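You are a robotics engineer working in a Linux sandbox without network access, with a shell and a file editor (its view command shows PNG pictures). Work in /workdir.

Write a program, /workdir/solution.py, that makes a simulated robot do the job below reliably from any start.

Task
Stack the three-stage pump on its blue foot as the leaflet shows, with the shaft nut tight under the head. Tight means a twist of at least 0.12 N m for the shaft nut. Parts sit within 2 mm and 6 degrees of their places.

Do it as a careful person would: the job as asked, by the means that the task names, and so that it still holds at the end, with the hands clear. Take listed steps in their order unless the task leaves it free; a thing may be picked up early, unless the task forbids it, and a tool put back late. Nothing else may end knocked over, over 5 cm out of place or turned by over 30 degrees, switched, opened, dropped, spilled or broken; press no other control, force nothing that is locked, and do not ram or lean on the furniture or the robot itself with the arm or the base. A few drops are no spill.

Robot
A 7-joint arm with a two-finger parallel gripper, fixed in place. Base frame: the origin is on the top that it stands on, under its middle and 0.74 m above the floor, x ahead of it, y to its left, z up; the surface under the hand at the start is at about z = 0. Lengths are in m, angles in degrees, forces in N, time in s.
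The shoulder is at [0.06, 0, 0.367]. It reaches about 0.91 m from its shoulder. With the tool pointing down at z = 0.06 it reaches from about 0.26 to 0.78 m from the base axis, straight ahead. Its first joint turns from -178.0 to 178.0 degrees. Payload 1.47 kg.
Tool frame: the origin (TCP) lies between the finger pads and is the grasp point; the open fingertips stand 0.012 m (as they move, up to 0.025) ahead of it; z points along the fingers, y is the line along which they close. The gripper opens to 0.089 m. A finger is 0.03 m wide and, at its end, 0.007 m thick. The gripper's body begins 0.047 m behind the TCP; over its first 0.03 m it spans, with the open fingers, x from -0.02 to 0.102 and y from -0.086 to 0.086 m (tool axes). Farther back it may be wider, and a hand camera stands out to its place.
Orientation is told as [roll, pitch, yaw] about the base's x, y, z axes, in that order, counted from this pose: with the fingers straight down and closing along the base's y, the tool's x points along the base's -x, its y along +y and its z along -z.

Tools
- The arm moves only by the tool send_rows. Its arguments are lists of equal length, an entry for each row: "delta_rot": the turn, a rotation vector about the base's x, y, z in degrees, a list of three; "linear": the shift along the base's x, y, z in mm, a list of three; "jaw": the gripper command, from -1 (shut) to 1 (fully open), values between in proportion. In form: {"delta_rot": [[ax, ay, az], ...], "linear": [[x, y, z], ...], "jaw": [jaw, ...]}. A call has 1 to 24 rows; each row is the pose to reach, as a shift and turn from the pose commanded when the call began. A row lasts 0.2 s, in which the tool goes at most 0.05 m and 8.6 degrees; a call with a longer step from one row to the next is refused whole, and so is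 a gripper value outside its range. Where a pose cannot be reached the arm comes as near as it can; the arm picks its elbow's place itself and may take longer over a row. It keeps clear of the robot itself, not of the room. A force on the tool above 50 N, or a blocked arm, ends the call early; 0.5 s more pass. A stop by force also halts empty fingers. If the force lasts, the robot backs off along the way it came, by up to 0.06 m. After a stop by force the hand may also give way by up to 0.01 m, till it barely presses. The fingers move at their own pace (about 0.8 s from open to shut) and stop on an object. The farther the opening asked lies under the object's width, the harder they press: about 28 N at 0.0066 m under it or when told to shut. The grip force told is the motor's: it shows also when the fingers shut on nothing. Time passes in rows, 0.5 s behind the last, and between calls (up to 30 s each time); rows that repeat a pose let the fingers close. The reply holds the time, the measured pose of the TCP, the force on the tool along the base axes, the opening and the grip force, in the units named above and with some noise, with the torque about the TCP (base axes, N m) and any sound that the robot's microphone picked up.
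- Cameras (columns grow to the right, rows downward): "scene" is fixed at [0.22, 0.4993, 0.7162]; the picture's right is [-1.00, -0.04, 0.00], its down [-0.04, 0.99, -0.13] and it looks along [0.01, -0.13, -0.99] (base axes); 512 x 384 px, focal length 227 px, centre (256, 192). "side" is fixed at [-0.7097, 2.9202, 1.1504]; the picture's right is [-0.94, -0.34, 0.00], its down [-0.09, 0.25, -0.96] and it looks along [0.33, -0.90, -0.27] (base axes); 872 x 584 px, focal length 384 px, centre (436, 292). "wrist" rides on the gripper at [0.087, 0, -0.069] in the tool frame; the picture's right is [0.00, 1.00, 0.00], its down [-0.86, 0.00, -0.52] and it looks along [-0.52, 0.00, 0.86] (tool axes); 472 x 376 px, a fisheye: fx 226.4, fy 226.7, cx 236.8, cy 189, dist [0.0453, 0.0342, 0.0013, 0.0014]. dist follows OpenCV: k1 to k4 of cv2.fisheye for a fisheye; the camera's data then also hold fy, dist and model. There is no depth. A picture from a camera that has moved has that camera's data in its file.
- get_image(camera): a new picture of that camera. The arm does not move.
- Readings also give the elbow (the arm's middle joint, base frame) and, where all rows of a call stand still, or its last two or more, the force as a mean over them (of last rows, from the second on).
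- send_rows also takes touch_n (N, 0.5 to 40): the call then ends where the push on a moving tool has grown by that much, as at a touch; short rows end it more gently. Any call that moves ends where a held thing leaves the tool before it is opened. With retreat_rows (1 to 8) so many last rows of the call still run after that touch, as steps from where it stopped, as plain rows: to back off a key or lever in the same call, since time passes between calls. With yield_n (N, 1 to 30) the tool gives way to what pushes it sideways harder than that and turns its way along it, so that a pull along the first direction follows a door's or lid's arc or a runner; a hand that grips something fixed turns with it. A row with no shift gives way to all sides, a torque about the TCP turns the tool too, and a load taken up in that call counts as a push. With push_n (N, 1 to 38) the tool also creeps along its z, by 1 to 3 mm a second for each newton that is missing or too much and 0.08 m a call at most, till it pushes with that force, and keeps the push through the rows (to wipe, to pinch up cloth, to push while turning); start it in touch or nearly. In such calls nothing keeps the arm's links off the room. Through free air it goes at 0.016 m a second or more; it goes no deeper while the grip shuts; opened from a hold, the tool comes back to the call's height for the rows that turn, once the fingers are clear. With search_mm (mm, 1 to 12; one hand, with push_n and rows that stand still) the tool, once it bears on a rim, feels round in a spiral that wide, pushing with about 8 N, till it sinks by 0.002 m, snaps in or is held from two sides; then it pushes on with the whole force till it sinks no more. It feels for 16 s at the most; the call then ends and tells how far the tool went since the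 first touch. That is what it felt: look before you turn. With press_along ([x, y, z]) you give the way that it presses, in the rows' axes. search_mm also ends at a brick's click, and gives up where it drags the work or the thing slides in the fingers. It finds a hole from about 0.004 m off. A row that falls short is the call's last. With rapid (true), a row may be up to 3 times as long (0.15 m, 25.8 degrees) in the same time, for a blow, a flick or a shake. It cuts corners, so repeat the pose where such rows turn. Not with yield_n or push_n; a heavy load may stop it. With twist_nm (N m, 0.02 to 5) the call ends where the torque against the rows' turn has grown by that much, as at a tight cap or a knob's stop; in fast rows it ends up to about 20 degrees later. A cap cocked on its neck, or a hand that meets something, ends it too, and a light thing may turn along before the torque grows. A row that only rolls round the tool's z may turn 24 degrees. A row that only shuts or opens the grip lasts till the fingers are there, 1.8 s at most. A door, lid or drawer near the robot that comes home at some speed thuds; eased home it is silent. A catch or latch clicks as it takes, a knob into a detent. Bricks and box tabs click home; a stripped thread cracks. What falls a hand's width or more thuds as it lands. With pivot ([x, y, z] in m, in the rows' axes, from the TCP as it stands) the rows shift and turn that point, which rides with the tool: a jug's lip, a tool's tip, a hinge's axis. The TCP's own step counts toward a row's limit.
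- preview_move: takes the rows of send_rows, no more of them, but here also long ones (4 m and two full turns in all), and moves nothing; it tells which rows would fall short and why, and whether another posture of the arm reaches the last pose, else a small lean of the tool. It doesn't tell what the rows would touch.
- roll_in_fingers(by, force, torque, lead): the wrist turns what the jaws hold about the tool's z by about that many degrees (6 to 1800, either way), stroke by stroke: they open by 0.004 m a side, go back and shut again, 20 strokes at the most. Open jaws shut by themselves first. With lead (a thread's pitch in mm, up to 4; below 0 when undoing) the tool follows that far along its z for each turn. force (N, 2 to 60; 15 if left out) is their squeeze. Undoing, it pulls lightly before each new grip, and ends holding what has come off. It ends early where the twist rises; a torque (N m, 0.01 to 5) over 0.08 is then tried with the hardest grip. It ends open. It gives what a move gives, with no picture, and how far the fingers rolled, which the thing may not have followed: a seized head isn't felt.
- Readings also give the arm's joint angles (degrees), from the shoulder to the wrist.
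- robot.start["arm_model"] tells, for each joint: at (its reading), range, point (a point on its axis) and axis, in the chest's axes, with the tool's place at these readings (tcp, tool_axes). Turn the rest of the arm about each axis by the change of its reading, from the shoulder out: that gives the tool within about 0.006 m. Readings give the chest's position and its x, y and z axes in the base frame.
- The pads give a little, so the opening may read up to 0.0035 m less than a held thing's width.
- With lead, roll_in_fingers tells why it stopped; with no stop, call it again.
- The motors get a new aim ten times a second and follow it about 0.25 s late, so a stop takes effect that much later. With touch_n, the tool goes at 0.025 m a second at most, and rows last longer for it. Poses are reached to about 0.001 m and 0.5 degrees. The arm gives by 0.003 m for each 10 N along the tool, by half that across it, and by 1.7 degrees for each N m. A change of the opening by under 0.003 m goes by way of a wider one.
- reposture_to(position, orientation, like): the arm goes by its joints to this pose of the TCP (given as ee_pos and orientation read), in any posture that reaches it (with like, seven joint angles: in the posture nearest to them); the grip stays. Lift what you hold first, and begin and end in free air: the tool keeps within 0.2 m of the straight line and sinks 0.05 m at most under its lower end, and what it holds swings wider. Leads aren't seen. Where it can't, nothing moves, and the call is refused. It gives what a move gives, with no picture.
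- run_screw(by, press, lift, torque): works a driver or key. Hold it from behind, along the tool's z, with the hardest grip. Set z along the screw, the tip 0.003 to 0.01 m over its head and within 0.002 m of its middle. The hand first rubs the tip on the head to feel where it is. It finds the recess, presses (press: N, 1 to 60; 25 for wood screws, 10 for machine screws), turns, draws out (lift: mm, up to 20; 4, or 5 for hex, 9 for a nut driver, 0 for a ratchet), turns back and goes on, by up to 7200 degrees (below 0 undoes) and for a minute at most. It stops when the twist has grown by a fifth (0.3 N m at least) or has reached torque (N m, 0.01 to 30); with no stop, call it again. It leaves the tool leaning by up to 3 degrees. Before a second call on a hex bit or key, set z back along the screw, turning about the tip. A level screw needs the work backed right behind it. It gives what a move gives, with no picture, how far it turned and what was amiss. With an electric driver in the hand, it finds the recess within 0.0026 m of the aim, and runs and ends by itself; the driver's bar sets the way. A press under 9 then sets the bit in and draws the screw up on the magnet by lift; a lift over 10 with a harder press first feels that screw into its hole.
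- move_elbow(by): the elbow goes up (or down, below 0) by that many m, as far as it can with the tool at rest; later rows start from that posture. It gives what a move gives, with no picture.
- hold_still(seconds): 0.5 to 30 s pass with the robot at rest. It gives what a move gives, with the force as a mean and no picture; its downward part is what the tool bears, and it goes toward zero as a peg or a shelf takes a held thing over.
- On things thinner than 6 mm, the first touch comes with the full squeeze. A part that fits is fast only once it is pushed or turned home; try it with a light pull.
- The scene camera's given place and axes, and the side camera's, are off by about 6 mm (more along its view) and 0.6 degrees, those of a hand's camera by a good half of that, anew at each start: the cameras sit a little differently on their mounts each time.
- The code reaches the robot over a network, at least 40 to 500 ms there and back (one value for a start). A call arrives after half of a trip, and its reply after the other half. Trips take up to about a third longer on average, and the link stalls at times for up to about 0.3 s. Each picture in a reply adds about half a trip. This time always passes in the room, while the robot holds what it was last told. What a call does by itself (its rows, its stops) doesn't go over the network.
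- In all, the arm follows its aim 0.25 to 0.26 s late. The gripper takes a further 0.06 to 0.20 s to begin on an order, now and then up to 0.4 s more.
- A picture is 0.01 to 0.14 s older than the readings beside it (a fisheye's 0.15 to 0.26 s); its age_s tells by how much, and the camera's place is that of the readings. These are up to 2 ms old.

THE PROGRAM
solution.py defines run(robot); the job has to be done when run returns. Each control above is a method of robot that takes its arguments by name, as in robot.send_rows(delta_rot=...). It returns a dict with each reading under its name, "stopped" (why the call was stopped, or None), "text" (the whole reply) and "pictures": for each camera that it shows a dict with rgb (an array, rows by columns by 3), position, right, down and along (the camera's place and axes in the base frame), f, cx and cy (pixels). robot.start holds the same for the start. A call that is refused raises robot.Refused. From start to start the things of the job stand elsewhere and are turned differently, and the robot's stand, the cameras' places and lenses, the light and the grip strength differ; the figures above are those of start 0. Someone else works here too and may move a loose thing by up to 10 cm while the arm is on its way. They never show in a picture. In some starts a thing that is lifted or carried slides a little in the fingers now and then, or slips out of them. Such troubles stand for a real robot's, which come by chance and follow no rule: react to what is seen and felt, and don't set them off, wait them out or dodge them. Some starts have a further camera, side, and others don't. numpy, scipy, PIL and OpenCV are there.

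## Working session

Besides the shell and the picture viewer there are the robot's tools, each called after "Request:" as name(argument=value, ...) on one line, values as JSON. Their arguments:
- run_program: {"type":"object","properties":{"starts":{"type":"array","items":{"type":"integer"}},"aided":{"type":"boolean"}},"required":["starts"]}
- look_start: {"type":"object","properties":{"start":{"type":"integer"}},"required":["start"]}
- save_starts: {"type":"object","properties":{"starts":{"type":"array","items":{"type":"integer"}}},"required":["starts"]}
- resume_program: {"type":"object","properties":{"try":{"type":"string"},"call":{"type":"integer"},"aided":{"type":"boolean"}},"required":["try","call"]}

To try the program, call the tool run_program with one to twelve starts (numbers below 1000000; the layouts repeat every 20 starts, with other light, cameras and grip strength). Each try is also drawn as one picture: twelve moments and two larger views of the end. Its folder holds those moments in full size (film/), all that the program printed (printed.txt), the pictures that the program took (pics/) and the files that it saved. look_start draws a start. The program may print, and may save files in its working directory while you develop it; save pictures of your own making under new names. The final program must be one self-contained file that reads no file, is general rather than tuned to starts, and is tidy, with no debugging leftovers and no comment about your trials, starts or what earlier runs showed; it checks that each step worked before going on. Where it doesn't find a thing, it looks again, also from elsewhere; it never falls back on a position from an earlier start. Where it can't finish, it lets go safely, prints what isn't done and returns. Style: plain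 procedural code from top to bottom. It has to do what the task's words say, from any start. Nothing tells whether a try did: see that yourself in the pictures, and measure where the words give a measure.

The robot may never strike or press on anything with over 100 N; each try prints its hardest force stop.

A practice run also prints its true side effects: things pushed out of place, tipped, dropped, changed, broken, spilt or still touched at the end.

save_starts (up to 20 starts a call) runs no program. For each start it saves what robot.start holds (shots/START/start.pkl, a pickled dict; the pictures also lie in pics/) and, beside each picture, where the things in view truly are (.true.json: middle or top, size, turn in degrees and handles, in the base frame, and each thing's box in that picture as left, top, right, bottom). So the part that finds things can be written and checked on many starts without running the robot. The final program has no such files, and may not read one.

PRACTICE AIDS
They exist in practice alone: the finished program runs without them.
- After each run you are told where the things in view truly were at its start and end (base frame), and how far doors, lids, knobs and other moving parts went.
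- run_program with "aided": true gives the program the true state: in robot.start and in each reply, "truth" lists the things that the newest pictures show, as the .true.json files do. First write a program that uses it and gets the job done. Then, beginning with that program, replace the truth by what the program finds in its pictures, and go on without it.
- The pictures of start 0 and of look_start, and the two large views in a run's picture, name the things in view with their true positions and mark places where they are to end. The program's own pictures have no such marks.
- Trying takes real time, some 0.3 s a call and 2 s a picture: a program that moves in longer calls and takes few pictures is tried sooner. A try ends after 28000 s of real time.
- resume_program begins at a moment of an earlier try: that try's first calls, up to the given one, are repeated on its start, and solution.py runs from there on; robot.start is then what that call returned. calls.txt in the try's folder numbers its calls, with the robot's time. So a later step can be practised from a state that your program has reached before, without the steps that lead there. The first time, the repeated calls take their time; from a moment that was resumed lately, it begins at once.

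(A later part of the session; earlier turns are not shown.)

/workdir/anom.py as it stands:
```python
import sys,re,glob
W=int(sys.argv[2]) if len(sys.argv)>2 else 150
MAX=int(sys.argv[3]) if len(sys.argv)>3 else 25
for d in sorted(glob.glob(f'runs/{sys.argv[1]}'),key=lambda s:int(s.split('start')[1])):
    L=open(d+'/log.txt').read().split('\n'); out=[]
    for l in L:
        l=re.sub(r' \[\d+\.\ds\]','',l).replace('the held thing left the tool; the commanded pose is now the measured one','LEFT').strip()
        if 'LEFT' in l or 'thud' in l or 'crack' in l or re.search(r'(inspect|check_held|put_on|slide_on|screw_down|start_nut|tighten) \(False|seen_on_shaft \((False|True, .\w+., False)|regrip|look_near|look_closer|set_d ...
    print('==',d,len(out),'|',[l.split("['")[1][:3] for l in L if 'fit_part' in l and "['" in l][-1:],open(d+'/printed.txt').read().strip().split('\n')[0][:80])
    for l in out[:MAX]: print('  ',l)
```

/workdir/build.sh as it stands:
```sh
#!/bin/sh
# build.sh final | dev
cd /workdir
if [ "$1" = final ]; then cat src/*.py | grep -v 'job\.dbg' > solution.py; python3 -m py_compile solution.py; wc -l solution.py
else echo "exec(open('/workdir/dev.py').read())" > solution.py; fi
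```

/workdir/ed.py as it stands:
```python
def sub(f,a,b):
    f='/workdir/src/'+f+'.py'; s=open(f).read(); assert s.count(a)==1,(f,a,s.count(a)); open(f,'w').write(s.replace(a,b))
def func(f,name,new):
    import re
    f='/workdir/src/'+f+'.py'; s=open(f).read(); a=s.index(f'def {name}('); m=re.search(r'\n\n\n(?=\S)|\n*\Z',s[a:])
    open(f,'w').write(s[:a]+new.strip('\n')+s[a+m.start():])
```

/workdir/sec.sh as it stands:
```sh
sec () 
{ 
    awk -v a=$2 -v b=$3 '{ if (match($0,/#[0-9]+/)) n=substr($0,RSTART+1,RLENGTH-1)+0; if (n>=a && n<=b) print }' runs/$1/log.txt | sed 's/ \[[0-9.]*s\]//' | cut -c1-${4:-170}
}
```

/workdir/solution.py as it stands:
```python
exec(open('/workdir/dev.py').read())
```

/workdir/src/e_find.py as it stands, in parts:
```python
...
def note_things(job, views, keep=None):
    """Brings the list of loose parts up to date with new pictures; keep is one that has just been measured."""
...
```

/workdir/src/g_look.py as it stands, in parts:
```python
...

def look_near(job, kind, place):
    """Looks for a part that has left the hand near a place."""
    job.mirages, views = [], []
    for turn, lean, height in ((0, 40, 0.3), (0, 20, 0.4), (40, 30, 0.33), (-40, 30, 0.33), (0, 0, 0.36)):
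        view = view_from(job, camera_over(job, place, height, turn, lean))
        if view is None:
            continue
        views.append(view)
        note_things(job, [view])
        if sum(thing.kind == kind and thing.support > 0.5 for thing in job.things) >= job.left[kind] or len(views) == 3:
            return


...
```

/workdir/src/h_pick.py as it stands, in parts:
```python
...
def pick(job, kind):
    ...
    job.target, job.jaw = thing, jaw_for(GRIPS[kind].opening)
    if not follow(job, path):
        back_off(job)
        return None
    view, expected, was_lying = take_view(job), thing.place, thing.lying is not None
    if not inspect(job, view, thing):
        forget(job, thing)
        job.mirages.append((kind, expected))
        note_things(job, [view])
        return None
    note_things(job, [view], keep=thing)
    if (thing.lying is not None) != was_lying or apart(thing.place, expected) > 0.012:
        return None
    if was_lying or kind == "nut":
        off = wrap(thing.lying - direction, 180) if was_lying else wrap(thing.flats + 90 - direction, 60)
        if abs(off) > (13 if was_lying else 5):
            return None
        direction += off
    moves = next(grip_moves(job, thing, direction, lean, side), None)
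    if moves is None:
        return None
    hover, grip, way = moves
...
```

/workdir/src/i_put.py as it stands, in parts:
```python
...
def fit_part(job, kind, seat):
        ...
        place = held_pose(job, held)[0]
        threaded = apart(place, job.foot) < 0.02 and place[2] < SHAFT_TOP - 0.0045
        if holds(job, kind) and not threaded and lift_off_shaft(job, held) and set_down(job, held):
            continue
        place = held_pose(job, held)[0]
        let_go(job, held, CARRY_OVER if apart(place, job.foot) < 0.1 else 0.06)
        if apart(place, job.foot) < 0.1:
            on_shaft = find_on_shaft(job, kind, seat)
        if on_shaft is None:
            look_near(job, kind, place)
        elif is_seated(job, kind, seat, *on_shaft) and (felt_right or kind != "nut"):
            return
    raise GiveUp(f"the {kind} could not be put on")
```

```bash
cd /workdir; cat > /tmp/e5.py <<'EOF'
from ed import *
sub('g_look','''    """Looks for a part that has left the hand near a place."""
    job.mirages, views = [], []
''','''    """Looks for a part that has gone missing near a place."""
    views = []
''')
sub('i_put','''        if on_shaft is None:
            look_near(job, kind, place)
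''','''        if on_shaft is None:
            job.mirages = []
            look_near(job, kind, place)
''')
sub('h_pick','''        note_things(job, [view])
        return None
    note_things(job, [view], keep=thing)
''','''        note_things(job, [view])
        if not all_found(job, kind):
            look_near(job, kind, expected)
        return None
    note_things(job, [view], keep=thing)
''')
sub('g_look','''        if sum(thing.kind == kind and thing.support > 0.5 for thing in job.things) >= job.left[kind] or len(views) == 3:
''','''        if all_found(job, kind) or len(views) == 3:
''')
sub('g_look','''def look_near(''','''def all_found(job, kind):
    return sum(thing.kind == kind and thing.support > 0.5 for thing in job.things) >= job.left[kind]


def look_near(''')
EOF
python3 /tmp/e5.py; sed -i "s/|blocked|out of'/|blocked|LOWELBOW'/" anom.py; ./build.sh final; ./build.sh dev
```

```text
1490 solution.py
```

Request:
run_program(starts=[401,415,418,420,421,423,424,425,426,427,428,429], aided=true)

```text
start 401: the program ran to its end; ended at 1007 s after 607 calls; force stops 0; side effects: none; picture: runs/036_start401/film.png
truly, at the start (base frame, m): shaft spacer middle [0.311, -0.272, 0.008], turned -7.0 degrees; stage chamber middle [0.16, -0.548, 0.019], turned 90.0 degrees; stage impeller middle [0.381, -0.375, 0.008], turned 83.0 degrees; shaft spacer middle [0.301, -0.468, 0.008], turned -143.0 degrees; stage chamber middle [0.2, -0.759, 0.019], turned -98.0 degrees; stage impeller middle [0.156, -0.437, 0.008], turned -73.0 degrees; shaft spacer middle [0.362, -0.215, 0.008], turned 111.0 degrees; stage chamber middle [0.339, -0.626, 0.019], turned 106.0 degrees; stage impeller middle [0.331, 0.092, 0.008], turned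 -92.0 degrees; pump head middle [0.219, 0.03, 0.019], turned 82.0 degrees; shaft nut middle [0.358, -0.502, 0.008], turned -133.0 degrees; leaflet middle [-0.045, -0.458, 0.133], turned 93.0 degrees
truly, at the end (base frame, m): stage chamber middle [0.27, -0.365, 0.047], turned 104.0 degrees; stage impeller middle [0.27, -0.365, 0.079], turned 86.0 degrees; stage chamber middle [0.271, -0.365, 0.111], turned -101.0 degrees; stage impeller middle [0.27, -0.365, 0.047], turned -32.0 degrees; stage chamber middle [0.271, -0.366, 0.079], turned 113.0 degrees; stage impeller middle [0.27, -0.365, 0.111], turned -155.0 degrees; pump head middle [0.271, -0.365, 0.143], turned -78.0 degrees; shaft nut middle [0.27, -0.365, 0.126], turned 177.0 degrees; leaflet middle [-0.045, -0.458, 0.133], turned 93.0 degrees
calls 607 previews 69

start 415: the program ran to its end; ended at 1015 s after 609 calls; force stops 0; side effects: none; picture: runs/036_start415/film.png
truly, at the start (base frame, m): shaft spacer middle [0.288, 0.285, 0.008], turned 0.0 degrees; stage chamber middle [0.215, 0.385, 0.019], turned 111.0 degrees; stage impeller middle [0.342, 0.456, 0.008], turned -177.0 degrees; shaft spacer middle [0.454, 0.229, 0.008], turned 141.0 degrees; stage chamber middle [0.278, 0.109, 0.019], turned -31.0 degrees; stage impeller middle [0.59, 0.387, 0.008], turned -150.0 degrees; shaft spacer middle [0.49, 0.293, 0.008], turned -39.0 degrees; stage chamber middle [0.185, 0.243, 0.019], turned 5.0 degrees; stage impeller middle [0.557, 0.085, 0.008], turned 42.0 degrees; pump head middle [0.736, 0.355, 0.019], turned -113.0 degrees; shaft nut middle [0.784, 0.229, 0.008], turned 134.0 degrees
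truly, at the end (base frame, m): stage chamber middle [0.385, 0.33, 0.047], turned 87.0 degrees; stage impeller middle [0.385, 0.33, 0.047], turned 178.0 degrees; stage chamber middle [0.385, 0.33, 0.111], turned -56.0 degrees; stage chamber middle [0.386, 0.33, 0.079], turned -27.0 degrees; stage impeller middle [0.385, 0.33, 0.111], turned 57.0 degrees; pump head middle [0.385, 0.33, 0.143], turned -97.0 degrees; shaft nut middle [0.385, 0.33, 0.126], turned 94.0 degrees; leaflet middle [0.344, 0.629, 0.133], turned 0.0 degrees
calls 609 previews 68

start 418: the program ran to its end; ended at 829 s after 518 calls; force stops 0; side effects: none; picture: runs/036_start418/film.png
truly, at the start (base frame, m): shaft spacer middle [0.14, 0.226, 0.008], turned -153.0 degrees; stage chamber middle [0.268, 0.41, 0.019], turned 69.0 degrees; stage impeller middle [0.454, 0.37, 0.008], turned 109.0 degrees; shaft spacer middle [0.386, 0.098, 0.008], turned -70.0 degrees; stage chamber middle [0.074, 0.416, 0.019], turned 2.0 degrees; stage impeller middle [0.597, 0.357, 0.008], turned -33.0 degrees; shaft spacer middle [0.709, 0.381, 0.008], turned 71.0 degrees; stage chamber middle [-0.088, 0.367, 0.019], turned 135.0 degrees; stage impeller middle [0.556, 0.068, 0.008], turned -146.0 degrees; pump head middle [0.686, 0.111, 0.019], turned 116.0 degrees; shaft nut middle [0.491, 0.196, 0.008], turned 127.0 degrees; leaflet middle [0.342, 0.589, 0.133], turned 2.0 degrees
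truly, at the end (base frame, m): stage chamber middle [0.335, 0.28, 0.047], turned 53.0 degrees; stage impeller middle [0.335, 0.28, 0.047], turned 58.0 degrees; stage chamber middle [0.335, 0.28, 0.079], turned -37.0 degrees; stage chamber middle [0.336, 0.28, 0.111], turned 67.0 degrees; stage impeller middle [0.335, 0.28, 0.111], turned -120.0 degrees; pump head middle [0.335, 0.28, 0.143], turned 148.0 degrees; shaft nut middle [0.335, 0.28, 0.126], turned 102.0 degrees; leaflet middle [0.342, 0.589, 0.133], turned 2.0 degrees
calls 518 previews 76

start 420: the program ran to its end; ended at 1037 s after 606 calls; force stops 0; side effects: none; picture: runs/036_start420/film.png
truly, at the start (base frame, m): shaft spacer middle [0.441, 0.343, 0.008], turned -147.0 degrees; stage chamber middle [0.149, 0.392, 0.019], turned -137.0 degrees; stage impeller middle [0.484, 0.272, 0.008], turned 98.0 degrees; shaft spacer middle [0.348, 0.634, 0.008], turned 90.0 degrees; stage chamber middle [0.475, 0.578, 0.019], turned 128.0 degrees; stage impeller middle [0.278, -0.054, 0.008], turned -73.0 degrees; shaft spacer middle [0.404, 0.4, 0.008], turned 31.0 degrees; stage chamber middle [0.31, 0.408, 0.019], turned -153.0 degrees; stage impeller middle [0.457, 0.152, 0.008], turned -159.0 degrees; pump head middle [0.192, 0.127, 0.019], turned 67.0 degrees; shaft nut middle [0.362, -0.077, 0.008], turned -78.0 degrees
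truly, at the end (base frame, m): stage chamber middle [0.33, 0.264, 0.079], turned -170.0 degrees; stage impeller middle [0.33, 0.265, 0.047], turned 89.0 degrees; stage chamber middle [0.33, 0.265, 0.111], turned 117.0 degrees; stage impeller middle [0.33, 0.265, 0.111], turned -94.0 degrees; stage chamber middle [0.33, 0.264, 0.047], turned -172.0 degrees; pump head middle [0.33, 0.265, 0.143], turned -12.0 degrees; shaft nut middle [0.33, 0.265, 0.126], turned -74.0 degrees; leaflet middle [0.648, 0.286, 0.133], turned -92.0 degrees
calls 606 previews 73

start 421: the program ran to its end; ended at 973 s after 564 calls; force stops 0; side effects: none; picture: runs/036_start421/film.png
truly, at the start (base frame, m): shaft spacer middle [0.311, -0.272, 0.008], turned -7.0 degrees; stage chamber middle [0.16, -0.548, 0.019], turned 90.0 degrees; stage impeller middle [0.381, -0.375, 0.008], turned 83.0 degrees; shaft spacer middle [0.301, -0.468, 0.008], turned -143.0 degrees; stage chamber middle [0.2, -0.759, 0.019], turned -98.0 degrees; stage impeller middle [0.156, -0.437, 0.008], turned -73.0 degrees; shaft spacer middle [0.362, -0.215, 0.008], turned 111.0 degrees; stage chamber middle [0.339, -0.626, 0.019], turned 106.0 degrees; stage impeller middle [0.331, 0.092, 0.008], turned -92.0 degrees; pump head middle [0.219, 0.03, 0.019], turned 82.0 degrees; shaft nut middle [0.358, -0.502, 0.008], turned -133.0 degrees
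truly, at the end (base frame, m): stage chamber middle [0.27, -0.365, 0.047], turned 111.0 degrees; stage impeller middle [0.27, -0.365, 0.079], turned 87.0 degrees; stage chamber middle [0.27, -0.365, 0.111], turned -76.0 degrees; stage chamber middle [0.27, -0.365, 0.079], turned 112.0 degrees; stage impeller middle [0.27, -0.365, 0.111], turned -151.0 degrees; pump head middle [0.27, -0.366, 0.143], turned -75.0 degrees; shaft nut middle [0.27, -0.365, 0.126], turned 113.0 degrees; leaflet middle [-0.045, -0.458, 0.133], turned 93.0 degrees
calls 564 previews 67

start 423: the program ran to its end; ended at 794 s after 462 calls; force stops 0; side effects: none; picture: runs/036_start423/film.png
truly, at the start (base frame, m): shaft spacer middle [0.591, 0.16, 0.008], turned -77.0 degrees; stage chamber middle [0.275, 0.346, 0.019], turned -54.0 degrees; stage impeller middle [0.487, 0.141, 0.008], turned -153.0 degrees; shaft spacer middle [0.274, 0.498, 0.008], turned -169.0 degrees; stage chamber middle [0.079, 0.307, 0.019], turned 125.0 degrees; stage impeller middle [0.449, 0.46, 0.008], turned 82.0 degrees; shaft spacer middle [0.727, 0.257, 0.008], turned 118.0 degrees; stage chamber middle [0.306, 0.108, 0.019], turned 109.0 degrees; stage impeller middle [0.65, 0.289, 0.008], turned -90.0 degrees; pump head middle [0.748, 0.436, 0.019], turned 118.0 degrees; shaft nut middle [0.613, 0.216, 0.008], turned 147.0 degrees; leaflet middle [0.498, 0.633, 0.133], turned -2.0 degrees
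truly, at the end (base frame, m): stage chamber middle [0.435, 0.33, 0.047], turned -73.0 degrees; stage impeller middle [0.435, 0.33, 0.079], turned -124.0 degrees; stage chamber middle [0.435, 0.33, 0.111], turned 36.0 degrees; stage impeller middle [0.435, 0.33, 0.047], turned 58.0 degrees; stage chamber middle [0.435, 0.329, 0.079], turned 143.0 degrees; stage impeller middle [0.435, 0.33, 0.111], turned -60.0 degrees; pump head middle [0.435, 0.33, 0.143], turned 127.0 degrees; shaft nut middle [0.435, 0.33, 0.126], turned 156.0 degrees; leaflet middle [0.498, 0.633, 0.133], turned -2.0 degrees
calls 462 previews 61

start 424: the program ran to its end; ended at 878 s after 533 calls; force stops 0; side effects: none; picture: runs/036_start424/film.png
truly, at the start (base frame, m): shaft spacer middle [0.64, 0.41, 0.008], turned -16.0 degrees; stage chamber middle [0.278, 0.351, 0.019], turned 156.0 degrees; stage impeller middle [0.616, 0.157, 0.008], turned -106.0 degrees; shaft spacer middle [0.179, 0.339, 0.008], turned -120.0 degrees; stage chamber middle [0.065, 0.414, 0.019], turned -17.0 degrees; stage impeller middle [0.547, 0.309, 0.008], turned -85.0 degrees; shaft spacer middle [0.595, 0.432, 0.008], turned -179.0 degrees; stage chamber middle [0.379, 0.114, 0.019], turned 50.0 degrees; stage impeller middle [0.667, 0.273, 0.008], turned -110.0 degrees; pump head middle [0.774, 0.441, 0.019], turned -86.0 degrees; shaft nut middle [0.477, 0.204, 0.008], turned 169.0 degrees
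truly, at the end (base frame, m): stage chamber middle [0.435, 0.33, 0.047], turned 140.0 degrees; stage chamber middle [0.436, 0.33, 0.111], turned -65.0 degrees; stage impeller middle [0.435, 0.33, 0.111], turned -120.0 degrees; stage chamber middle [0.436, 0.329, 0.079], turned 65.0 degrees; pump head middle [0.436, 0.33, 0.143], turned -78.0 degrees; shaft nut middle [0.435, 0.33, 0.126], turned 157.0 degrees; leaflet middle [0.487, 0.595, 0.133], turned 3.0 degrees
calls 533 previews 59

start 425: the program ran to its end; ended at 841 s after 480 calls; force stops 0; side effects: none; picture: runs/036_start425/film.png
truly, at the start (base frame, m): shaft spacer middle [0.553, 0.28, 0.008], turned -36.0 degrees; stage chamber middle [0.238, 0.275, 0.019], turned -155.0 degrees; stage impeller middle [0.486, 0.147, 0.008], turned -106.0 degrees; shaft spacer middle [0.418, 0.463, 0.008], turned -91.0 degrees; stage chamber middle [0.034, 0.303, 0.019], turned 73.0 degrees; stage impeller middle [0.742, 0.397, 0.008], turned 157.0 degrees; shaft spacer middle [0.482, 0.219, 0.008], turned -166.0 degrees; stage chamber middle [0.363, 0.17, 0.019], turned 88.0 degrees; stage impeller middle [0.564, 0.448, 0.008], turned -98.0 degrees; pump head middle [0.779, 0.168, 0.019], turned -85.0 degrees; shaft nut middle [0.346, 0.433, 0.008], turned -147.0 degrees
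truly, at the end (base frame, m): stage chamber middle [0.436, 0.33, 0.079], turned -169.0 degrees; stage chamber middle [0.436, 0.33, 0.111], turned -26.0 degrees; stage impeller middle [0.435, 0.33, 0.111], turned 179.0 degrees; stage chamber middle [0.435, 0.33, 0.047], turned 100.0 degrees; pump head middle [0.436, 0.33, 0.143], turned -58.0 degrees; shaft nut middle [0.435, 0.33, 0.126], turned 156.0 degrees; leaflet middle [0.391, 0.645, 0.133], turned 1.0 degrees
calls 480 previews 52

start 426: the program ran to its end; ended at 1438 s after 797 calls; force stops 0; side effects: none; picture: runs/036_start426/film.png
truly, at the start (base frame, m): shaft spacer middle [0.447, 0.138, 0.008], turned 164.0 degrees; stage chamber middle [0.53, 0.085, 0.019], turned 141.0 degrees; stage impeller middle [0.48, -0.347, 0.008], turned -49.0 degrees; shaft spacer middle [0.418, 0.063, 0.008], turned -89.0 degrees; stage chamber middle [0.269, 0.126, 0.019], turned 120.0 degrees; stage impeller middle [0.755, -0.158, 0.008], turned 83.0 degrees; shaft spacer middle [0.653, -0.108, 0.008], turned 176.0 degrees; stage chamber middle [0.383, -0.224, 0.019], turned 108.0 degrees; stage impeller middle [0.579, -0.181, 0.008], turned -27.0 degrees; pump head middle [0.629, -0.299, 0.019], turned 145.0 degrees; shaft nut middle [0.322, 0.01, 0.008], turned 121.0 degrees; leaflet middle [0.692, 0.16, 0.133], turned -47.0 degrees
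truly, at the end (base frame, m): stage chamber middle [0.471, -0.074, 0.047], turned 119.0 degrees; stage impeller middle [0.47, -0.074, 0.079], turned -45.0 degrees; stage chamber middle [0.269, 0.126, 0.019], turned 120.0 degrees; stage impeller middle [0.755, -0.158, 0.008], turned 83.0 degrees; stage chamber middle [0.471, -0.074, 0.079], turned 134.0 degrees; pump head middle [0.629, -0.299, 0.019], turned 145.0 degrees
Stopped: the spacer could not be put on. Not put on: spacer, chamber, impeller, nut, head.
calls 797 previews 58

start 427: the program ran to its end; ended at 824 s after 508 calls; force stops 0; side effects: none; picture: runs/036_start427/film.png
truly, at the start (base frame, m): shaft spacer middle [0.319, -0.732, 0.008], turned -177.0 degrees; stage chamber middle [0.172, -0.64, 0.019], turned 174.0 degrees; stage impeller middle [0.302, -0.109, 0.008], turned -145.0 degrees; shaft spacer middle [0.132, -0.466, 0.008], turned 77.0 degrees; stage chamber middle [0.205, -0.785, 0.019], turned 176.0 degrees; stage impeller middle [0.141, -0.219, 0.008], turned -178.0 degrees; shaft spacer middle [0.273, -0.333, 0.008], turned -11.0 degrees; stage chamber middle [0.338, -0.617, 0.019], turned 85.0 degrees; stage impeller middle [0.422, -0.38, 0.008], turned -59.0 degrees; pump head middle [0.437, -0.115, 0.019], turned -113.0 degrees; shaft nut middle [0.37, -0.273, 0.008], turned -159.0 degrees; leaflet middle [-0.028, -0.449, 0.133], turned 95.0 degrees
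truly, at the end (base frame, m): stage chamber middle [0.27, -0.465, 0.079], turned -170.0 degrees; stage chamber middle [0.27, -0.465, 0.111], turned -170.0 degrees; stage impeller middle [0.27, -0.465, 0.111], turned -91.0 degrees; stage chamber middle [0.27, -0.465, 0.047], turned 84.0 degrees; stage impeller middle [0.27, -0.465, 0.047], turned -92.0 degrees; pump head middle [0.27, -0.465, 0.143], turned -167.0 degrees; shaft nut middle [0.27, -0.465, 0.126], turned 170.0 degrees; leaflet middle [-0.028, -0.449, 0.133], turned 95.0 degrees
calls 508 previews 63

start 428: the program ran to its end; ended at 887 s after 550 calls; force stops 0; side effects: none; picture: runs/036_start428/film.png
truly, at the start (base frame, m): shaft spacer middle [0.482, 0.427, 0.008], turned 89.0 degrees; stage chamber middle [0.297, 0.41, 0.019], turned 103.0 degrees; stage impeller middle [0.416, 0.138, 0.008], turned -34.0 degrees; shaft spacer middle [0.673, 0.284, 0.008], turned -1.0 degrees; stage chamber middle [0.172, 0.454, 0.019], turned -84.0 degrees; stage impeller middle [0.596, 0.222, 0.008], turned -176.0 degrees; shaft spacer middle [0.692, 0.161, 0.008], turned -29.0 degrees; stage chamber middle [0.172, 0.195, 0.019], turned 67.0 degrees; stage impeller middle [0.766, 0.265, 0.008], turned 171.0 degrees; pump head middle [0.768, 0.432, 0.019], turned -24.0 degrees; shaft nut middle [0.558, 0.374, 0.008], turned 129.0 degrees; leaflet middle [0.512, 0.635, 0.133], turned -5.0 degrees
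truly, at the end (base frame, m): stage chamber middle [0.435, 0.33, 0.047], turned 91.0 degrees; stage chamber middle [0.435, 0.329, 0.079], turned -125.0 degrees; stage chamber middle [0.435, 0.33, 0.111], turned 5.0 degrees; stage impeller middle [0.435, 0.33, 0.111], turned 180.0 degrees; pump head middle [0.436, 0.33, 0.143], turned -15.0 degrees; shaft nut middle [0.435, 0.33, 0.126], turned 98.0 degrees; leaflet middle [0.512, 0.635, 0.133], turned -5.0 degrees
calls 550 previews 64

start 429: the program ran to its end; ended at 919 s after 534 calls; force stops 0; side effects: none; picture: runs/036_start429/film.png
truly, at the start (base frame, m): shaft spacer middle [0.549, 0.264, 0.008], turned -108.0 degrees; stage chamber middle [0.301, 0.407, 0.019], turned 6.0 degrees; stage impeller middle [0.446, 0.16, 0.008], turned -33.0 degrees; shaft spacer middle [0.556, 0.363, 0.008], turned 119.0 degrees; stage chamber middle [0.142, 0.381, 0.019], turned 97.0 degrees; stage impeller middle [0.648, 0.506, 0.008], turned -132.0 degrees; shaft spacer middle [0.325, 0.196, 0.008], turned -65.0 degrees; stage chamber middle [0.195, 0.26, 0.019], turned 0.0 degrees; stage impeller middle [0.754, 0.401, 0.008], turned 98.0 degrees; pump head middle [0.67, 0.269, 0.019], turned 52.0 degrees; shaft nut middle [0.379, 0.43, 0.008], turned -106.0 degrees; leaflet middle [0.341, 0.628, 0.133], turned 5.0 degrees
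truly, at the end (base frame, m): stage chamber middle [0.435, 0.33, 0.047], turned -23.0 degrees; stage chamber middle [0.435, 0.33, 0.079], turned 60.0 degrees; stage impeller middle [0.435, 0.33, 0.079], turned -122.0 degrees; stage chamber middle [0.436, 0.33, 0.111], turned -20.0 degrees; stage impeller middle [0.435, 0.33, 0.111], turned 118.0 degrees; pump head middle [0.436, 0.329, 0.143], turned 70.0 degrees; shaft nut middle [0.435, 0.33, 0.126], turned -143.0 degrees; leaflet middle [0.341, 0.628, 0.133], turned 5.0 degrees
calls 534 previews 58
```

```bash
cd /workdir; python3 anom.py '036_start*' 190 9
```

```text
== runs/036_start401 22 | ['hea'] calls 607 previews 69
   #97 t143 put_on (False, [0.028])
   #103 t150 look_near [('cha', 0.345, -0.628, 8.2), ('cha', 0.202, -0.766, 4.8), ('cha', 0.178, -0.547, 1.0), ([0.171, -0.548, 0.019], 0), ([0.2, -0.759, 0.019], 0), ([0.339, -0.626, 0.019], 0
   #266 LOWELBOW send_rows [-0.1035, -0.2411, 0.4055] [-133.6, 78.4, 65.9, 105.1, -38.5, 51.1, -85.6]
   #295 t456 inspect (False, 'chamber', [0.24], None, [174.7, -775.5], None, 'TRUE [200.0, -759.0, 19.0] yaw -98.0 tilt 0', [-74.9, 62.6, -4.3, 78.2, -0.4, -0.4, 6.3])
   #307 row 13: LEFT [] [280.2, -473.9, 145.9] [0.4, 1.0, -0.2] 0.0001
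   #307 t472 put_on (False, [0.092])
   #313 t478 look_near [('cha', 0.269, -0.573, 1.0), ([0.27, -0.365, 0.047], 0), ([0.265, -0.572, 0.019], 0), ([0.27, -0.366, 0.079], 0)]
   #322 t491 put_on (False, [0.092])
   #328 t497 look_near [('cha', 0.282, -0.551, 1.0), ([0.27, -0.365, 0.047], 0), ([0.282, -0.557, 0.019], 0), ([0.27, -0.366, 0.079], 0)]
== runs/036_start415 15 | ['hea'] calls 609 previews 68
   #182 t280 set_down (True, [])
   #200 t307 set_down (True, [])
   #437 t636 plan_grip None
   #437 t636 look_closer [('hea', 0.728, 0.35, 8.7), ('nut', 0.788, 0.232, 6.2)]
   #437 t636 plan_grip None
   #467 t671 look_again [('hea', 0.728, 0.35, 12.4), ('nut', 0.785, 0.228, 10.6)]
   #479 LOWELBOW send_rows [0.3534, -0.044, 0.4158] [-15.3, 72.9, 38.9, 78.4, -37.0, 8.1, -20.1]
   #482 LOWELBOW send_rows [0.3504, -0.0481, 0.4108] [-15.9, 73.4, 39.9, 78.0, -36.7, 9.2, -21.0]
   #483 LOWELBOW send_rows [0.3491, -0.0468, 0.409] [-16.2, 73.8, 40.5, 77.8, -36.7, 9.7, -21.9]
== runs/036_start418 7 | ['hea'] calls 518 previews 76
   #145 t198 slide_on (False, [0.039, (24.06)])
   #198 row 3: the arm was blocked (arm near the robot's body); the commanded pose is now the measured one [] [182.5, 309.1, 162.4] [-0.4, 0.3, -0.5] 0.0238
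   #199 t285 back_off (False, [])
   #201 row 4: the arm was blocked (arm near the robot's body); the commanded pose is now the measured one [] [154.7, 339.5, 181.9] [0.1, 0.3, 0.5] 0.0238
   #202 t289 back_off (False, [])
   #204 row 4: the arm was blocked (arm near the robot's body); the commanded pose is now the measured one [] [124.7, 364.5, 192.0] [-0.4, 0.8, -0.2] 0.0238
   #205 t292 back_off (False, [])
== runs/036_start420 14 | ['hea'] calls 606 previews 73
   #77 row 12: LEFT [('heard', 'thud')] [341.2, 273.4, 302.0] [0.2, 0.0, 0.4] 0.0001
   #77 t106 put_on (False, [0.023])
   #83 t113 seen_on_shaft (False, 'spacer', False, [-0.04, 0.0], [0.0, 0.0, 104.0], 0, [])
   #87 t117 look_near [('spa', 0.405, 0.399, 11.9), ('spa', 0.349, 0.634, 7.7), ('spa', 0.409, 0.492, 0.8), ([0.409, 0.494, 0.011], 90), ([0.348, 0.634, 0.008], 0), ([0.404, 0.4, 0.008], 0)]
   #113 t164 set_down (True, [])
   #147 t226 inspect (False, 'chamber', [0.07], None, [310.5, 412.5], None, 'TRUE [349.0, 491.0, 19.0] yaw -156.0 tilt 0', [31.9, 25.9, 28.3, 134.3, -154.2, 19.5, 147.3])
   #408 t641 put_on (False, [0.103])
   #415 LOWELBOW send_rows [-0.2113, 0.1215, 0.3318] [156.7, 107.2, -174.6, 178.8, 8.3, 88.1, -8.7]
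   #416 LOWELBOW move_elbow [-0.2075, 0.1211, 0.3344] [156.6, 106.3, -174.7, 178.5, 8.2, 87.9, -8.7]
== runs/036_start421 12 | ['hea'] calls 564 previews 67
   #97 t149 put_on (False, [0.028])
   #103 t155 look_near [('cha', 0.344, -0.627, 7.9), ('cha', 0.201, -0.766, 5.2), ('cha', 0.178, -0.546, 1.0), ([0.172, -0.545, 0.019], 0), ([0.2, -0.759, 0.019], 0), ([0.339, -0.626, 0.019], 0
   #114 t170 put_on (False, [0.028])
   #120 t176 look_near [('cha', 0.344, -0.628, 9.8), ('cha', 0.201, -0.766, 6.2), ('cha', 0.177, -0.546, 1.0), ([0.172, -0.545, 0.019], 0), ([0.2, -0.759, 0.019], 0), ([0.339, -0.626, 0.019], 0
   #256 row 7: LEFT [] [309.9, -365.8, 184.7] [-0.7, 0.8, -0.2] 0.0002
   #256 t390 put_on (False, [0.071])
   #262 t397 seen_on_shaft (False, 'impeller', False, [0.33, 0.0], [0.1, -0.0, 3.2], (1.2), [])
   #270 t405 look_near [('imp', 0.333, 0.092, 3.1), ('imp', 0.379, -0.376, 0.8), ([0.378, -0.375, 0.008], 0), ([0.27, -0.365, 0.047], 0), ([0.331, 0.092, 0.008], 0)]
   #341 t520 inspect (False, 'chamber', [0.2], None, [177.6, -777.3], None, 'TRUE [200.0, -759.0, 19.0] yaw -98.0 tilt 0', [-71.9, 63.8, -6.4, 76.1, 15.0, 0.7, -6.3])
== runs/036_start423 0 | ['hea'] calls 462 previews 61
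== runs/036_start424 15 | ['hea'] calls 533 previews 59
   #183 row 3: the arm was blocked (arm near the robot's body); the commanded pose is now the measured one [] [358.1, 235.9, 171.2] [0.9, -0.4, 0.1] 0.0237
   #184 t270 back_off (False, [])
   #210 t305 slide_on (False, [0.06, (41.286)])
   #211 t309 plan_placing None
   #211 t309 put_on (False, [0.06])
   #217 LOWELBOW send_rows [0.3517, 0.0254, 0.4203] [175.7, -76.4, -108.6, 145.1, -141.0, 60.2, 91.3]
   #218 LOWELBOW move_elbow [0.3528, 0.0291, 0.4195] [175.4, -76.4, -108.5, 145.1, -140.8, 59.9, 91.1]
   #219 LOWELBOW send_rows [0.3584, 0.0271, 0.3632] [175.7, -86.5, -115.1, 142.2, -150.8, 63.1, 88.5]
   #220 LOWELBOW send_rows [0.3579, 0.0254, 0.3625] [175.5, -86.6, -114.9, 142.0, -149.9, 62.6, 88.1]
== runs/036_start425 7 | ['hea'] calls 480 previews 52
   #338 LOWELBOW send_rows [0.3545, 0.0409, 0.3918] [1.0, 78.1, 44.8, 66.3, -93.0, 22.9, 51.7]
   #341 LOWELBOW send_rows [0.355, 0.0414, 0.3895] [0.8, 78.4, 44.7, 66.0, -92.8, 22.6, 51.3]
   #342 LOWELBOW send_rows [0.355, 0.0414, 0.3895] [0.8, 78.3, 44.7, 66.0, -92.8, 22.6, 51.3]
   #343 LOWELBOW send_rows [0.3555, 0.0538, 0.3627] [3.4, 83.5, 42.5, 60.7, -94.4, 20.2, 52.2]
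   #344 LOWELBOW send_rows [0.354, 0.0519, 0.3617] [3.3, 83.6, 42.4, 60.7, -94.3, 20.0, 52.0]
   #345 LOWELBOW send_rows [0.3536, 0.0516, 0.3608] [3.5, 83.4, 41.9, 60.7, -95.3, 19.8, 53.1]
   #346 LOWELBOW send_rows [0.3546, 0.0375, 0.3951] [0.1, 77.4, 45.9, 67.0, -92.7, 23.6, 50.9]
== runs/036_start426 41 | ['imp'] Stopped: the spacer could not be put on. Not put on: spacer, chamber, impeller, 
   #162 row 11: LEFT [] [457.8, -9.4, 179.4] [-0.1, 0.1, -0.1] 0.0001
   #162 t311 put_on (False, [0.055])
   #168 t319 seen_on_shaft (False, 'spacer', False, [-0.06, 0.0], [0.0, 0.0, 72.0], 0, [])
   #172 t324 look_near [('spa', 0.653, -0.11, 13.2), ('spa', 0.477, 0.043, 0.9), ([0.476, 0.042, 0.011], 90), ([0.653, -0.108, 0.008], 0)]
   #190 row 12: LEFT [] [502.5, -47.8, 179.0] [1.1, -0.4, 1.0] 0.0
   #190 t356 put_on (False, [0.055])
   #196 t365 seen_on_shaft (False, 'spacer', False, [-0.09, 0.0], [0.0, 0.0, 72.0], 0, [])
   #200 t370 look_near [('spa', 0.595, -0.052, 1.0), ('spa', 0.477, 0.043, 0.9), ([0.594, -0.051, 0.008], 180)]
   #312 t587 plan_grip None
== runs/036_start427 8 | ['hea'] calls 508 previews 63
   #150 t224 inspect (False, 'spacer', [0.1, 0.11], None, [130.3, -465.0], None, 'TRUE [100.0, -528.0, 8.0] yaw 82.0 tilt 0', [-94.9, 38.5, 14.5, 151.0, 7.1, -48.9, -12.0])
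   #161 t239 put_on (False, [0.055])
   #171 t248 look_near [('spa', 0.267, -0.708, 1.0), ('spa', 0.1, -0.526, 0.9), ([0.268, -0.708, 0.008], 180), ([0.1, -0.528, 0.008], 0), ([0.27, -0.465, 0.031], 0)]
   #453 t755 put_on (False, [0.124])
   #459 t761 look_near [('hea', 0.436, -0.113, 1.0), ([0.437, -0.112, 0.019], 0)]
   #469 row 4: LEFT [] [429.5, -111.0, 92.9] [-0.3, 1.2, 0.9] 0.0
   #469 t774 put_on (False, [0.124])
   #475 t780 look_near [('hea', 0.436, -0.113, 1.0), ([0.437, -0.112, 0.019], 0)]
== runs/036_start428 11 | ['hea'] calls 550 previews 64
   #103 t148 inspect (False, 'chamber', [0.1], None, [297.2, 409.7], None, 'TRUE [370.0, 463.0, 19.0] yaw 104.0 tilt 0', [107.0, 42.4, -43.5, 151.0, -18.8, -46.8, 39.9])
   #216 row 9: LEFT [] [275.9, 416.4, 133.7] [-0.8, 0.0, -0.8] 0.0
   #216 t315 put_on (False, [0.06])
   #222 t321 look_near [('cha', 0.155, 0.18, 6.2), ('cha', 0.222, 0.438, 1.0), ([0.435, 0.33, 0.047], 0), ([0.223, 0.436, 0.019], 0), ([0.172, 0.195, 0.019], 0)]
   #348 LOWELBOW send_rows [0.1908, -0.2602, 0.4387] [108.2, -70.6, -122.9, 160.0, -124.7, 21.1, 13.0]
   #389 row 11: LEFT [] [501.2, 217.4, 109.6] [-0.9, -0.5, -0.2] 0.0
   #389 t552 put_on (False, [0.103])
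   #395 t557 look_near [('imp', 0.626, 0.248, 1.0), ([0.435, 0.33, 0.047], 0), ([0.435, 0.33, 0.079], 0), ([0.627, 0.248, 0.008], 0)]
   #407 row 10: LEFT [] [477.2, 204.3, 147.1] [-0.8, 0.1, -1.1] 0.0002
== runs/036_start429 10 | ['hea'] calls 534 previews 58
   #87 t131 inspect (False, 'chamber', [0.05], None, [295.5, 408.1], None, 'TRUE [247.0, 466.0, 19.0] yaw 6.0 tilt 0', [50.1, 35.0, 21.2, 151.3, 19.3, -46.9, -15.5])
   #91 t135 look_near [('cha', 0.172, 0.254, 7.4), ('cha', 0.144, 0.377, 4.1), ('cha', 0.246, 0.462, 0.7), ([0.247, 0.466, 0.019], 0), ([0.142, 0.381, 0.019], 0), ([0.195, 0.26, 0.019], 0)]
   #118 t176 slide_on (False, [0.028, (41.353)])
   #357 row 8: LEFT [] [574.5, 358.2, 96.0] [0.5, -0.2, 0.1] 0.0
   #357 t541 put_on (False, [0.103])
   #363 t548 look_near [('imp', 0.601, 0.382, 1.0), ([0.435, 0.33, 0.047], 0), ([0.435, 0.33, 0.079], 0), ([0.6, 0.383, 0.008], 0)]
   #489 row 12: LEFT [('heard', 'thud')] [468.3, 321.5, 189.1] [0.6, 0.4, 0.0] 0.0
   #489 t860 put_on (False, [0.124])
   #495 t868 seen_on_shaft (False, 'head', False, [0.39, 0.0], [-0.2, -0.1, -3.7], (2.6), [])
```

View /workdir/runs/036_start426/film.png

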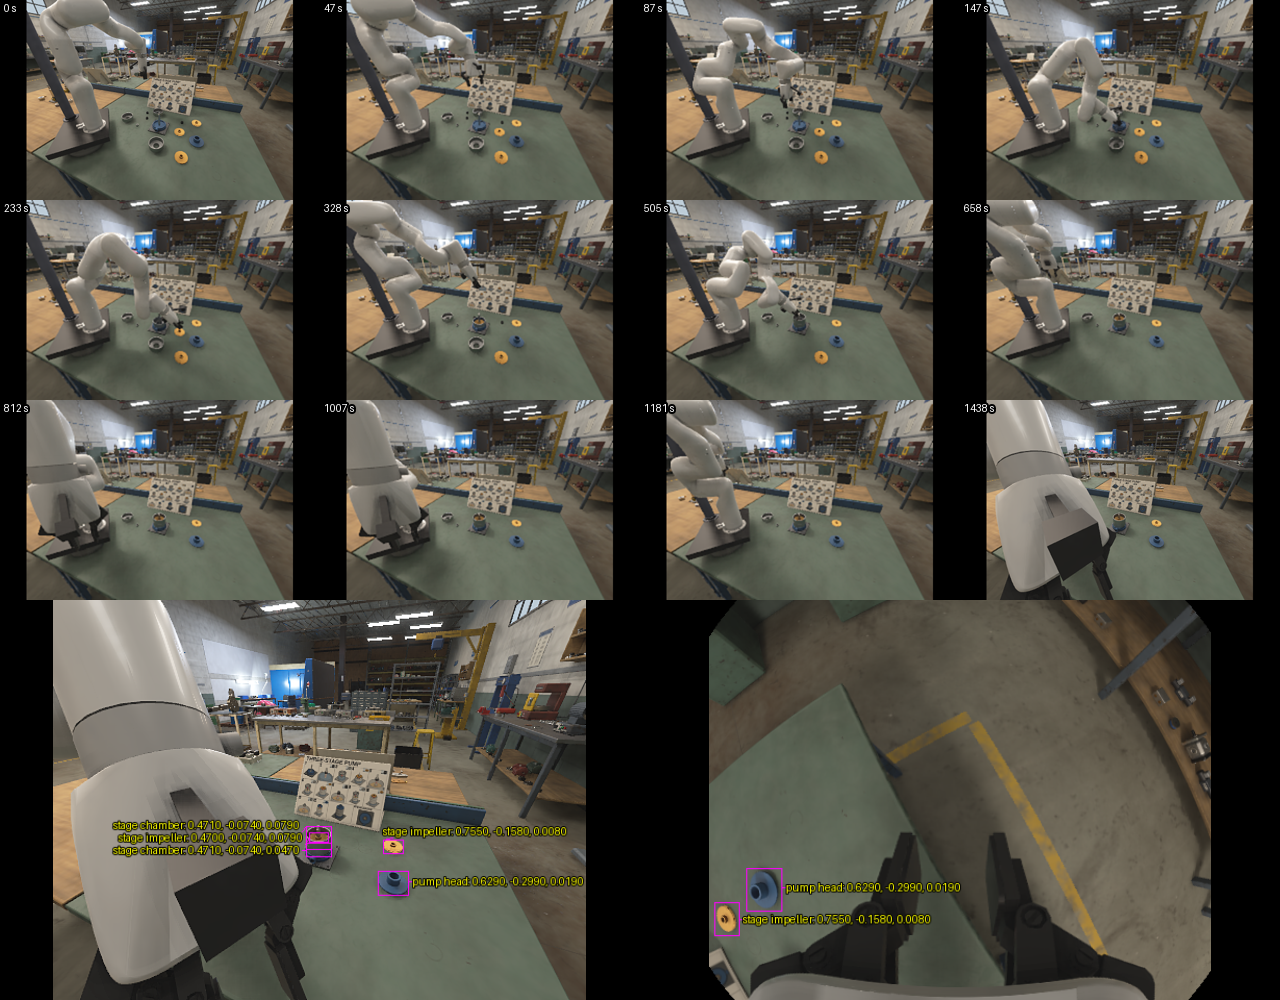

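```bash
cd /workdir; . ./sec.sh; sec 036_start426 172 235 240 | grep -v "settle\|reckoned\|low_route"; sec 036_start426 305 420 200 | grep -v "settle\|reckoned\|low_route\|reposture\|pick None" | head -20
```

```text
#172 t324 look_near [('spa', 0.653, -0.11, 13.2), ('spa', 0.477, 0.043, 0.9), ([0.476, 0.042, 0.011], 90), ([0.653, -0.108, 0.008], 0)]
    #176 reposture_to {'position': [0.5098445067623509, -0.01182876729575565, 0.42], 'orientation': [0.0, 0.0, 178.49374107619252], 'like': [-1.5062589238074884, -5, 0, 110, 0, 75, 0]} {'stopped': None, 'ee_pos': [0.5099, -0.0114, 0.4188], 
#177 t332 plan_grip ('spacer', [652.7, -109.9], 'r', (0.6), 'turn', -15, (40, 0), 12)
    #179 elbow up [0.3039, 0.0393, 0.5345] [12.5, 46.0, -17.4, 124.6, 14.6, -25.9, 14.6] None
#181 t340 inspect (True, 'spacer', [0.5, 0.4], None, [653.8, -107.5], None, 'TRUE [653.0, -108.0, 8.0] yaw 176.0 tilt 0', [12.7, 46.1, -17.6, 124.6, 14.6, -25.9, 14.7])
#188 t352 pick off [-14.9, 0.0, 29.0] centre [653.0, -107.2, 57.6] tiltvec [-0.0, -0.1] flats 59.6 w 0.0206
#189 t352 plan_placing (0, 12)
    #190 row 12: the held thing left the tool; the commanded pose is now the measured one [] [502.5, -47.8, 179.0] [1.1, -0.4, 1.0] 0.0
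#190 t356 put_on (False, [0.055])
#196 t365 seen_on_shaft (False, 'spacer', False, [-0.09, 0.0], [0.0, 0.0, 72.0], 0, [])
#200 t370 look_near [('spa', 0.595, -0.052, 1.0), ('spa', 0.477, 0.043, 0.9), ([0.594, -0.051, 0.008], 180)]
    #204 reposture_to {'position': [0.5075857061942173, -0.046551429737697936, 0.42], 'orientation': [0.0, 0.0, 174.0622652347889], 'like': [-5.937734765211096, -5, 0, 110, 0, 75, 0]} {'stopped': None, 'ee_pos': [0.507, -0.0466, 0.4204], 'o
#205 t378 plan_grip ('spacer', [477.2, 42.8], 'r', (0.42), 'turn', -60, (40, 0), 12)
#208 t383 inspect (True, 'spacer', [0.23, 0.79], (138.0), [476.6, 43.0], None, 'TRUE [476.0, 42.0, 11.0] yaw 49.0 tilt 90', [-8.1, 27.3, 28.3, 138.6, -90.9, 49.6, 153.2])
#208 t383 pick None
    #211 reposture_to {'position': [0.5068628502478782, 0.0530433131350437, 0.42], 'orientation': [0.0, 0.0, -173.2305774067093], 'like': [6.7694225932907015, -5, 0, 110, 0, 75, 0]} {'stopped': None, 'ee_pos': [0.5066, 0.0532, 0.42], 'openi
#212 t390 plan_grip ('spacer', [593.1, -50.3], 'r', (0.54), 'turn', -60, (40, 0), 13)
#215 t395 inspect (True, 'spacer', [0.49, 0.39], None, [594.8, -51.1], None, 'TRUE [594.0, -51.0, 8.0] yaw -98.0 tilt 180', [13.3, 36.0, -9.0, 118.0, -71.0, 34.3, 135.3])
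#221 t407 pick off [-15.0, 0.0, 29.5] centre [594.2, -51.8, 56.8] tiltvec [-0.3, 0.5] flats 0.0 w 0.0207
#222 t407 plan_placing (0, 19)
#225 t414 check_held (True, 0.87, 'off [-15.5, -0.3, 29.2] centre [471.3, -72.6, 154.6] tiltvec [2.4, -0.1] flats 55.0 w 0.0207', 'TRUE [471.0, -73.0, 155.0] yaw -43.0 tilt 180')
#229 t423 lower (True, 'for', 108.0, [-0.2, 0.2, 107.3])
#230 t427 lower (True, 'for', 64.0, [-1.0, -0.2, 63.3])
    #231 row 10: TOUCH [] [461.9, -73.0, 87.1] [-0.3, 0.1, 0.0] 0.0207
#231 t430 lower (False, 'for', 52.0, [-0.5, -0.2, 55.1])
#231 t430 slide_on (True, [0.055, (-10.195)])
#232 t431 put_on (True, [0.055])
   STACK spacer [-0.6, -0.1, 63.0] tilt 180 yaw -43.0
#309 t576 seen_on_shaft (True, 'impeller', True, [0.62, 1.0], [-0.1, 0.1, -0.6], (2.1), [([-0.6, -0.1, -0.0], 0, -45.0)])
#309 t576 fit_part (False, ['impeller', 0.071])
#312 t587 plan_grip None
SNAP noplan call 312
#343 t638 look_again [('hea', 0.627, -0.303, 22.8), ('imp', 0.754, -0.155, 17.0), ('cha', 0.252, 0.146, 5.1), ('spa', 0.477, 0.043, 2.8), ('nut', 0.419, -0.138, 0.4)]
#347 t649 plan_grip None
#374 t691 look_again [('hea', 0.627, -0.303, 26.1), ('imp', 0.754, -0.155, 19.3), ('cha', 0.269, 0.121, 10.8), ('spa', 0.477, 0.043, 8.4), ('nut', 0.321, 0.012, 7.2)]
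#378 t702 plan_grip None
#399 t737 look_again [('hea', 0.627, -0.303, 29.9), ('imp', 0.754, -0.155, 22.5), ('spa', 0.477, 0.043, 11.7), ('cha', 0.268, 0.122, 11.7), ('nut', 0.321, 0.011, 8.1)]
#402 t745 plan_grip None
```

```bash
cd /workdir; . ./sec.sh; F='settle\|reckoned\|low_route\|STACK\|pick None\|wriggle\|lower'; sec 036_start418 186 216 215 | grep -v "$F"; echo; sec 036_start424 170 190 215 | grep -v "$F"; echo;  sec 036_start424 208 232 150 | grep -v "$F"; echo; sec 036_start420 398 430 215 | grep -v "$F"
```

```text
    #188 row 9: TOUCHo [] [329.6, 272.7, 86.6] [-0.6, 1.4, 0.9] 0.0208
#188 t270 slide_on (True, [0.055, (45.535)])
#189 t272 put_on (True, [0.055])
#195 t280 seen_on_shaft (True, 'spacer', True, [0.94, 0.0], [0.0, 0.0, 0.0], 0, [([0.0, -1.2, 0.0], 0, 89.0)])
#195 t280 fit_part (False, ['spacer', 0.055])
#196 t280 plan_grip ('chamber', [77.7, 414.4], 'r', (0.41), 'turn', 0, (40, -1), 12)
    #198 row 3: the arm was blocked (arm near the robot's body); the commanded pose is now the measured one [] [182.5, 309.1, 162.4] [-0.4, 0.3, -0.5] 0.0238
#199 t285 back_off (False, [])
#200 t285 plan_grip ('chamber', [77.7, 414.4], 'r', (0.41), 'turn', 0, (40, -1), 8)
    #201 row 4: the arm was blocked (arm near the robot's body); the commanded pose is now the measured one [] [154.7, 339.5, 181.9] [0.1, 0.3, 0.5] 0.0238
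#202 t289 back_off (False, [])
#203 t289 plan_grip ('chamber', [77.7, 414.4], 'r', (0.41), 'turn', 0, (40, -1), 7)
    #204 row 4: the arm was blocked (arm near the robot's body); the commanded pose is now the measured one [] [124.7, 364.5, 192.0] [-0.4, 0.8, -0.2] 0.0238
#205 t292 back_off (False, [])
#206 t292 plan_grip ('chamber', [77.7, 414.4], 'r', (0.41), 'turn', 0, (40, -1), 6)
#209 t296 inspect (True, 'chamber', [0.98], None, [73.9, 416.1], None, 'TRUE [74.0, 416.0, 19.0] yaw 2.0 tilt 0', [62.7, 39.2, 38.0, 159.9, 25.3, -58.7, -24.7])
#216 t305 pick off [-24.3, 42.8, 40.6] centre [73.8, 416.4, 69.4] tiltvec [0.0, 0.1] flats 60.0 w 0.007

    #174 row 10: TOUCH [] [428.6, 324.6, 86.6] [0.1, -0.4, 0.4] 0.021
#174 t255 slide_on (True, [0.055, (41.286)])
#175 t256 put_on (True, [0.055])
#181 t265 seen_on_shaft (True, 'spacer', True, [0.78, 0.0], [0.0, 0.0, 0.0], 0, [([-0.8, -0.0, 0.0], 0, -24.0)])
#181 t265 fit_part (False, ['spacer', 0.055])
#182 t265 plan_grip ('chamber', [378.0, 103.0], 'r', (0.33), 'turn', 0, (40, -1), 6)
    #183 row 3: the arm was blocked (arm near the robot's body); the commanded pose is now the measured one [] [358.1, 235.9, 171.2] [0.9, -0.4, 0.1] 0.0237
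#184 t270 back_off (False, [])
#185 t270 plan_grip ('chamber', [378.0, 103.0], 'r', (0.33), 'turn', 0, (40, -1), 5)
#189 t275 inspect (True, 'chamber', [1.25], None, [379.7, 114.1], None, 'TRUE [379.0, 114.0, 19.0] yaw 50.0 tilt 0', [111.0, -37.2, -105.5, 166.5, -152.7, 41.6, 123.7])

#210 t305 check_held (True, 0.79, 'off [-24.3, 43.2, 38.6] centre [435.5, 330.2, 81.8] tiltvec [-0.3, 0.6] flats 23.2 w 0.0065', 'TRUE [436.0, 330.0, 
#210 t305 slide_on (False, [0.06, (41.286)])
#211 t309 plan_placing None
#211 t309 put_on (False, [0.06])
    #216 elbow up [0.3367, 0.0288, 0.4709] [175.3, -66.4, -103.3, 145.8, -131.9, 55.3, 93.1] None
    #217 LOWELBOW send_rows [0.3517, 0.0254, 0.4203] [175.7, -76.4, -108.6, 145.1, -141.0, 60.2, 91.3]
    #218 LOWELBOW move_elbow [0.3528, 0.0291, 0.4195] [175.4, -76.4, -108.5, 145.1, -140.8, 59.9, 91.1]
    #218 elbow up [0.3528, 0.0291, 0.4195] [175.4, -76.4, -108.5, 145.1, -140.8, 59.9, 91.1] None
    #219 LOWELBOW send_rows [0.3584, 0.0271, 0.3632] [175.7, -86.5, -115.1, 142.2, -150.8, 63.1, 88.5]
    #219 row 19: TOUCH [] [141.5, 465.0, 48.5] [-0.3, 0.4, -0.2] 0.0065
    #220 LOWELBOW send_rows [0.3579, 0.0254, 0.3625] [175.5, -86.6, -114.9, 142.0, -149.9, 62.6, 88.1]
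    #221 LOWELBOW send_rows [0.3587, 0.01, 0.3824] [173.1, -84.0, -109.1, 145.3, -143.5, 63.8, 86.1]
#221 t324 set_down (True, [])
    #223 LOWELBOW send_rows [0.3462, -0.0451, 0.4341] [161.1, -77.7, -85.3, 147.4, -110.8, 67.0, 70.9]
    #224 elbow up [0.2585, -0.0115, 0.588] [160.4, -41.0, -90.5, 145.0, -100.9, 34.4, 80.6] None
    #227 reposture_to {'position': [0.28500000000000003, 0.3897114317029974, 0.42], 'orientation': [0.0, 0.0, -120.00000000000001], 'like': [60.0, -5,
#228 t332 plan_grip ('chamber', [181.6, 454.0], 'r', (0.47), 'turn', 0, (40, -1), 11)
#231 t337 inspect (True, 'chamber', [0.98], None, [183.4, 455.4], None, 'TRUE [183.0, 456.0, 19.0] yaw 99.0 tilt 0', [119.3, 40.2, -40.1, 152.1, -16.4

#401 t630 inspect (True, 'impeller', [0.46], None, [276.9, -53.9], (47.8), 'TRUE [278.0, -54.0, 8.0] yaw -73.0 tilt 0', [17.7, 6.8, -2.2, 169.6, -87.3, 39.7, 174.3])
#408 t641 pick off [-18.1, 0.0, 32.9] centre [276.2, -54.4, 58.5] tiltvec [0.1, -0.1] flats 47.7 w 0.0001
#408 t641 put_on (False, [0.103])
    #415 LOWELBOW send_rows [-0.2113, 0.1215, 0.3318] [156.7, 107.2, -174.6, 178.8, 8.3, 88.1, -8.7]
    #416 LOWELBOW move_elbow [-0.2075, 0.1211, 0.3344] [156.6, 106.3, -174.7, 178.5, 8.2, 87.9, -8.7]
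    #416 elbow up [-0.2075, 0.1211, 0.3344] [156.6, 106.3, -174.7, 178.5, 8.2, 87.9, -8.7] None
#418 t652 look_near [('imp', 0.283, -0.052, 1.0), ([0.33, 0.265, 0.047], 0), ([0.284, -0.052, 0.008], 0), ([0.33, 0.265, 0.079], 0)]
    #423 reposture_to {'position': [0.49576120510632776, -0.112303927465966, 0.42], 'orientation': [0.0, 0.0, 165.54826977989444], 'like': [-14.451730220105548, -5, 0, 110, 0, 75, 0]} {'stopped': None, 'ee_pos': [0.
#424 t660 plan_grip ('impeller', [283.0, -52.1], 'r', (0.23), 'turn', 60, (40, 0), 13)
#430 t667 inspect (True, 'impeller', [0.62], None, [283.9, -52.6], (47.1), 'TRUE [284.0, -52.0, 8.0] yaw -73.0 tilt 0', [48.4, -38.0, -108.7, 176.1, 29.9, 3.9, -137.2])
```

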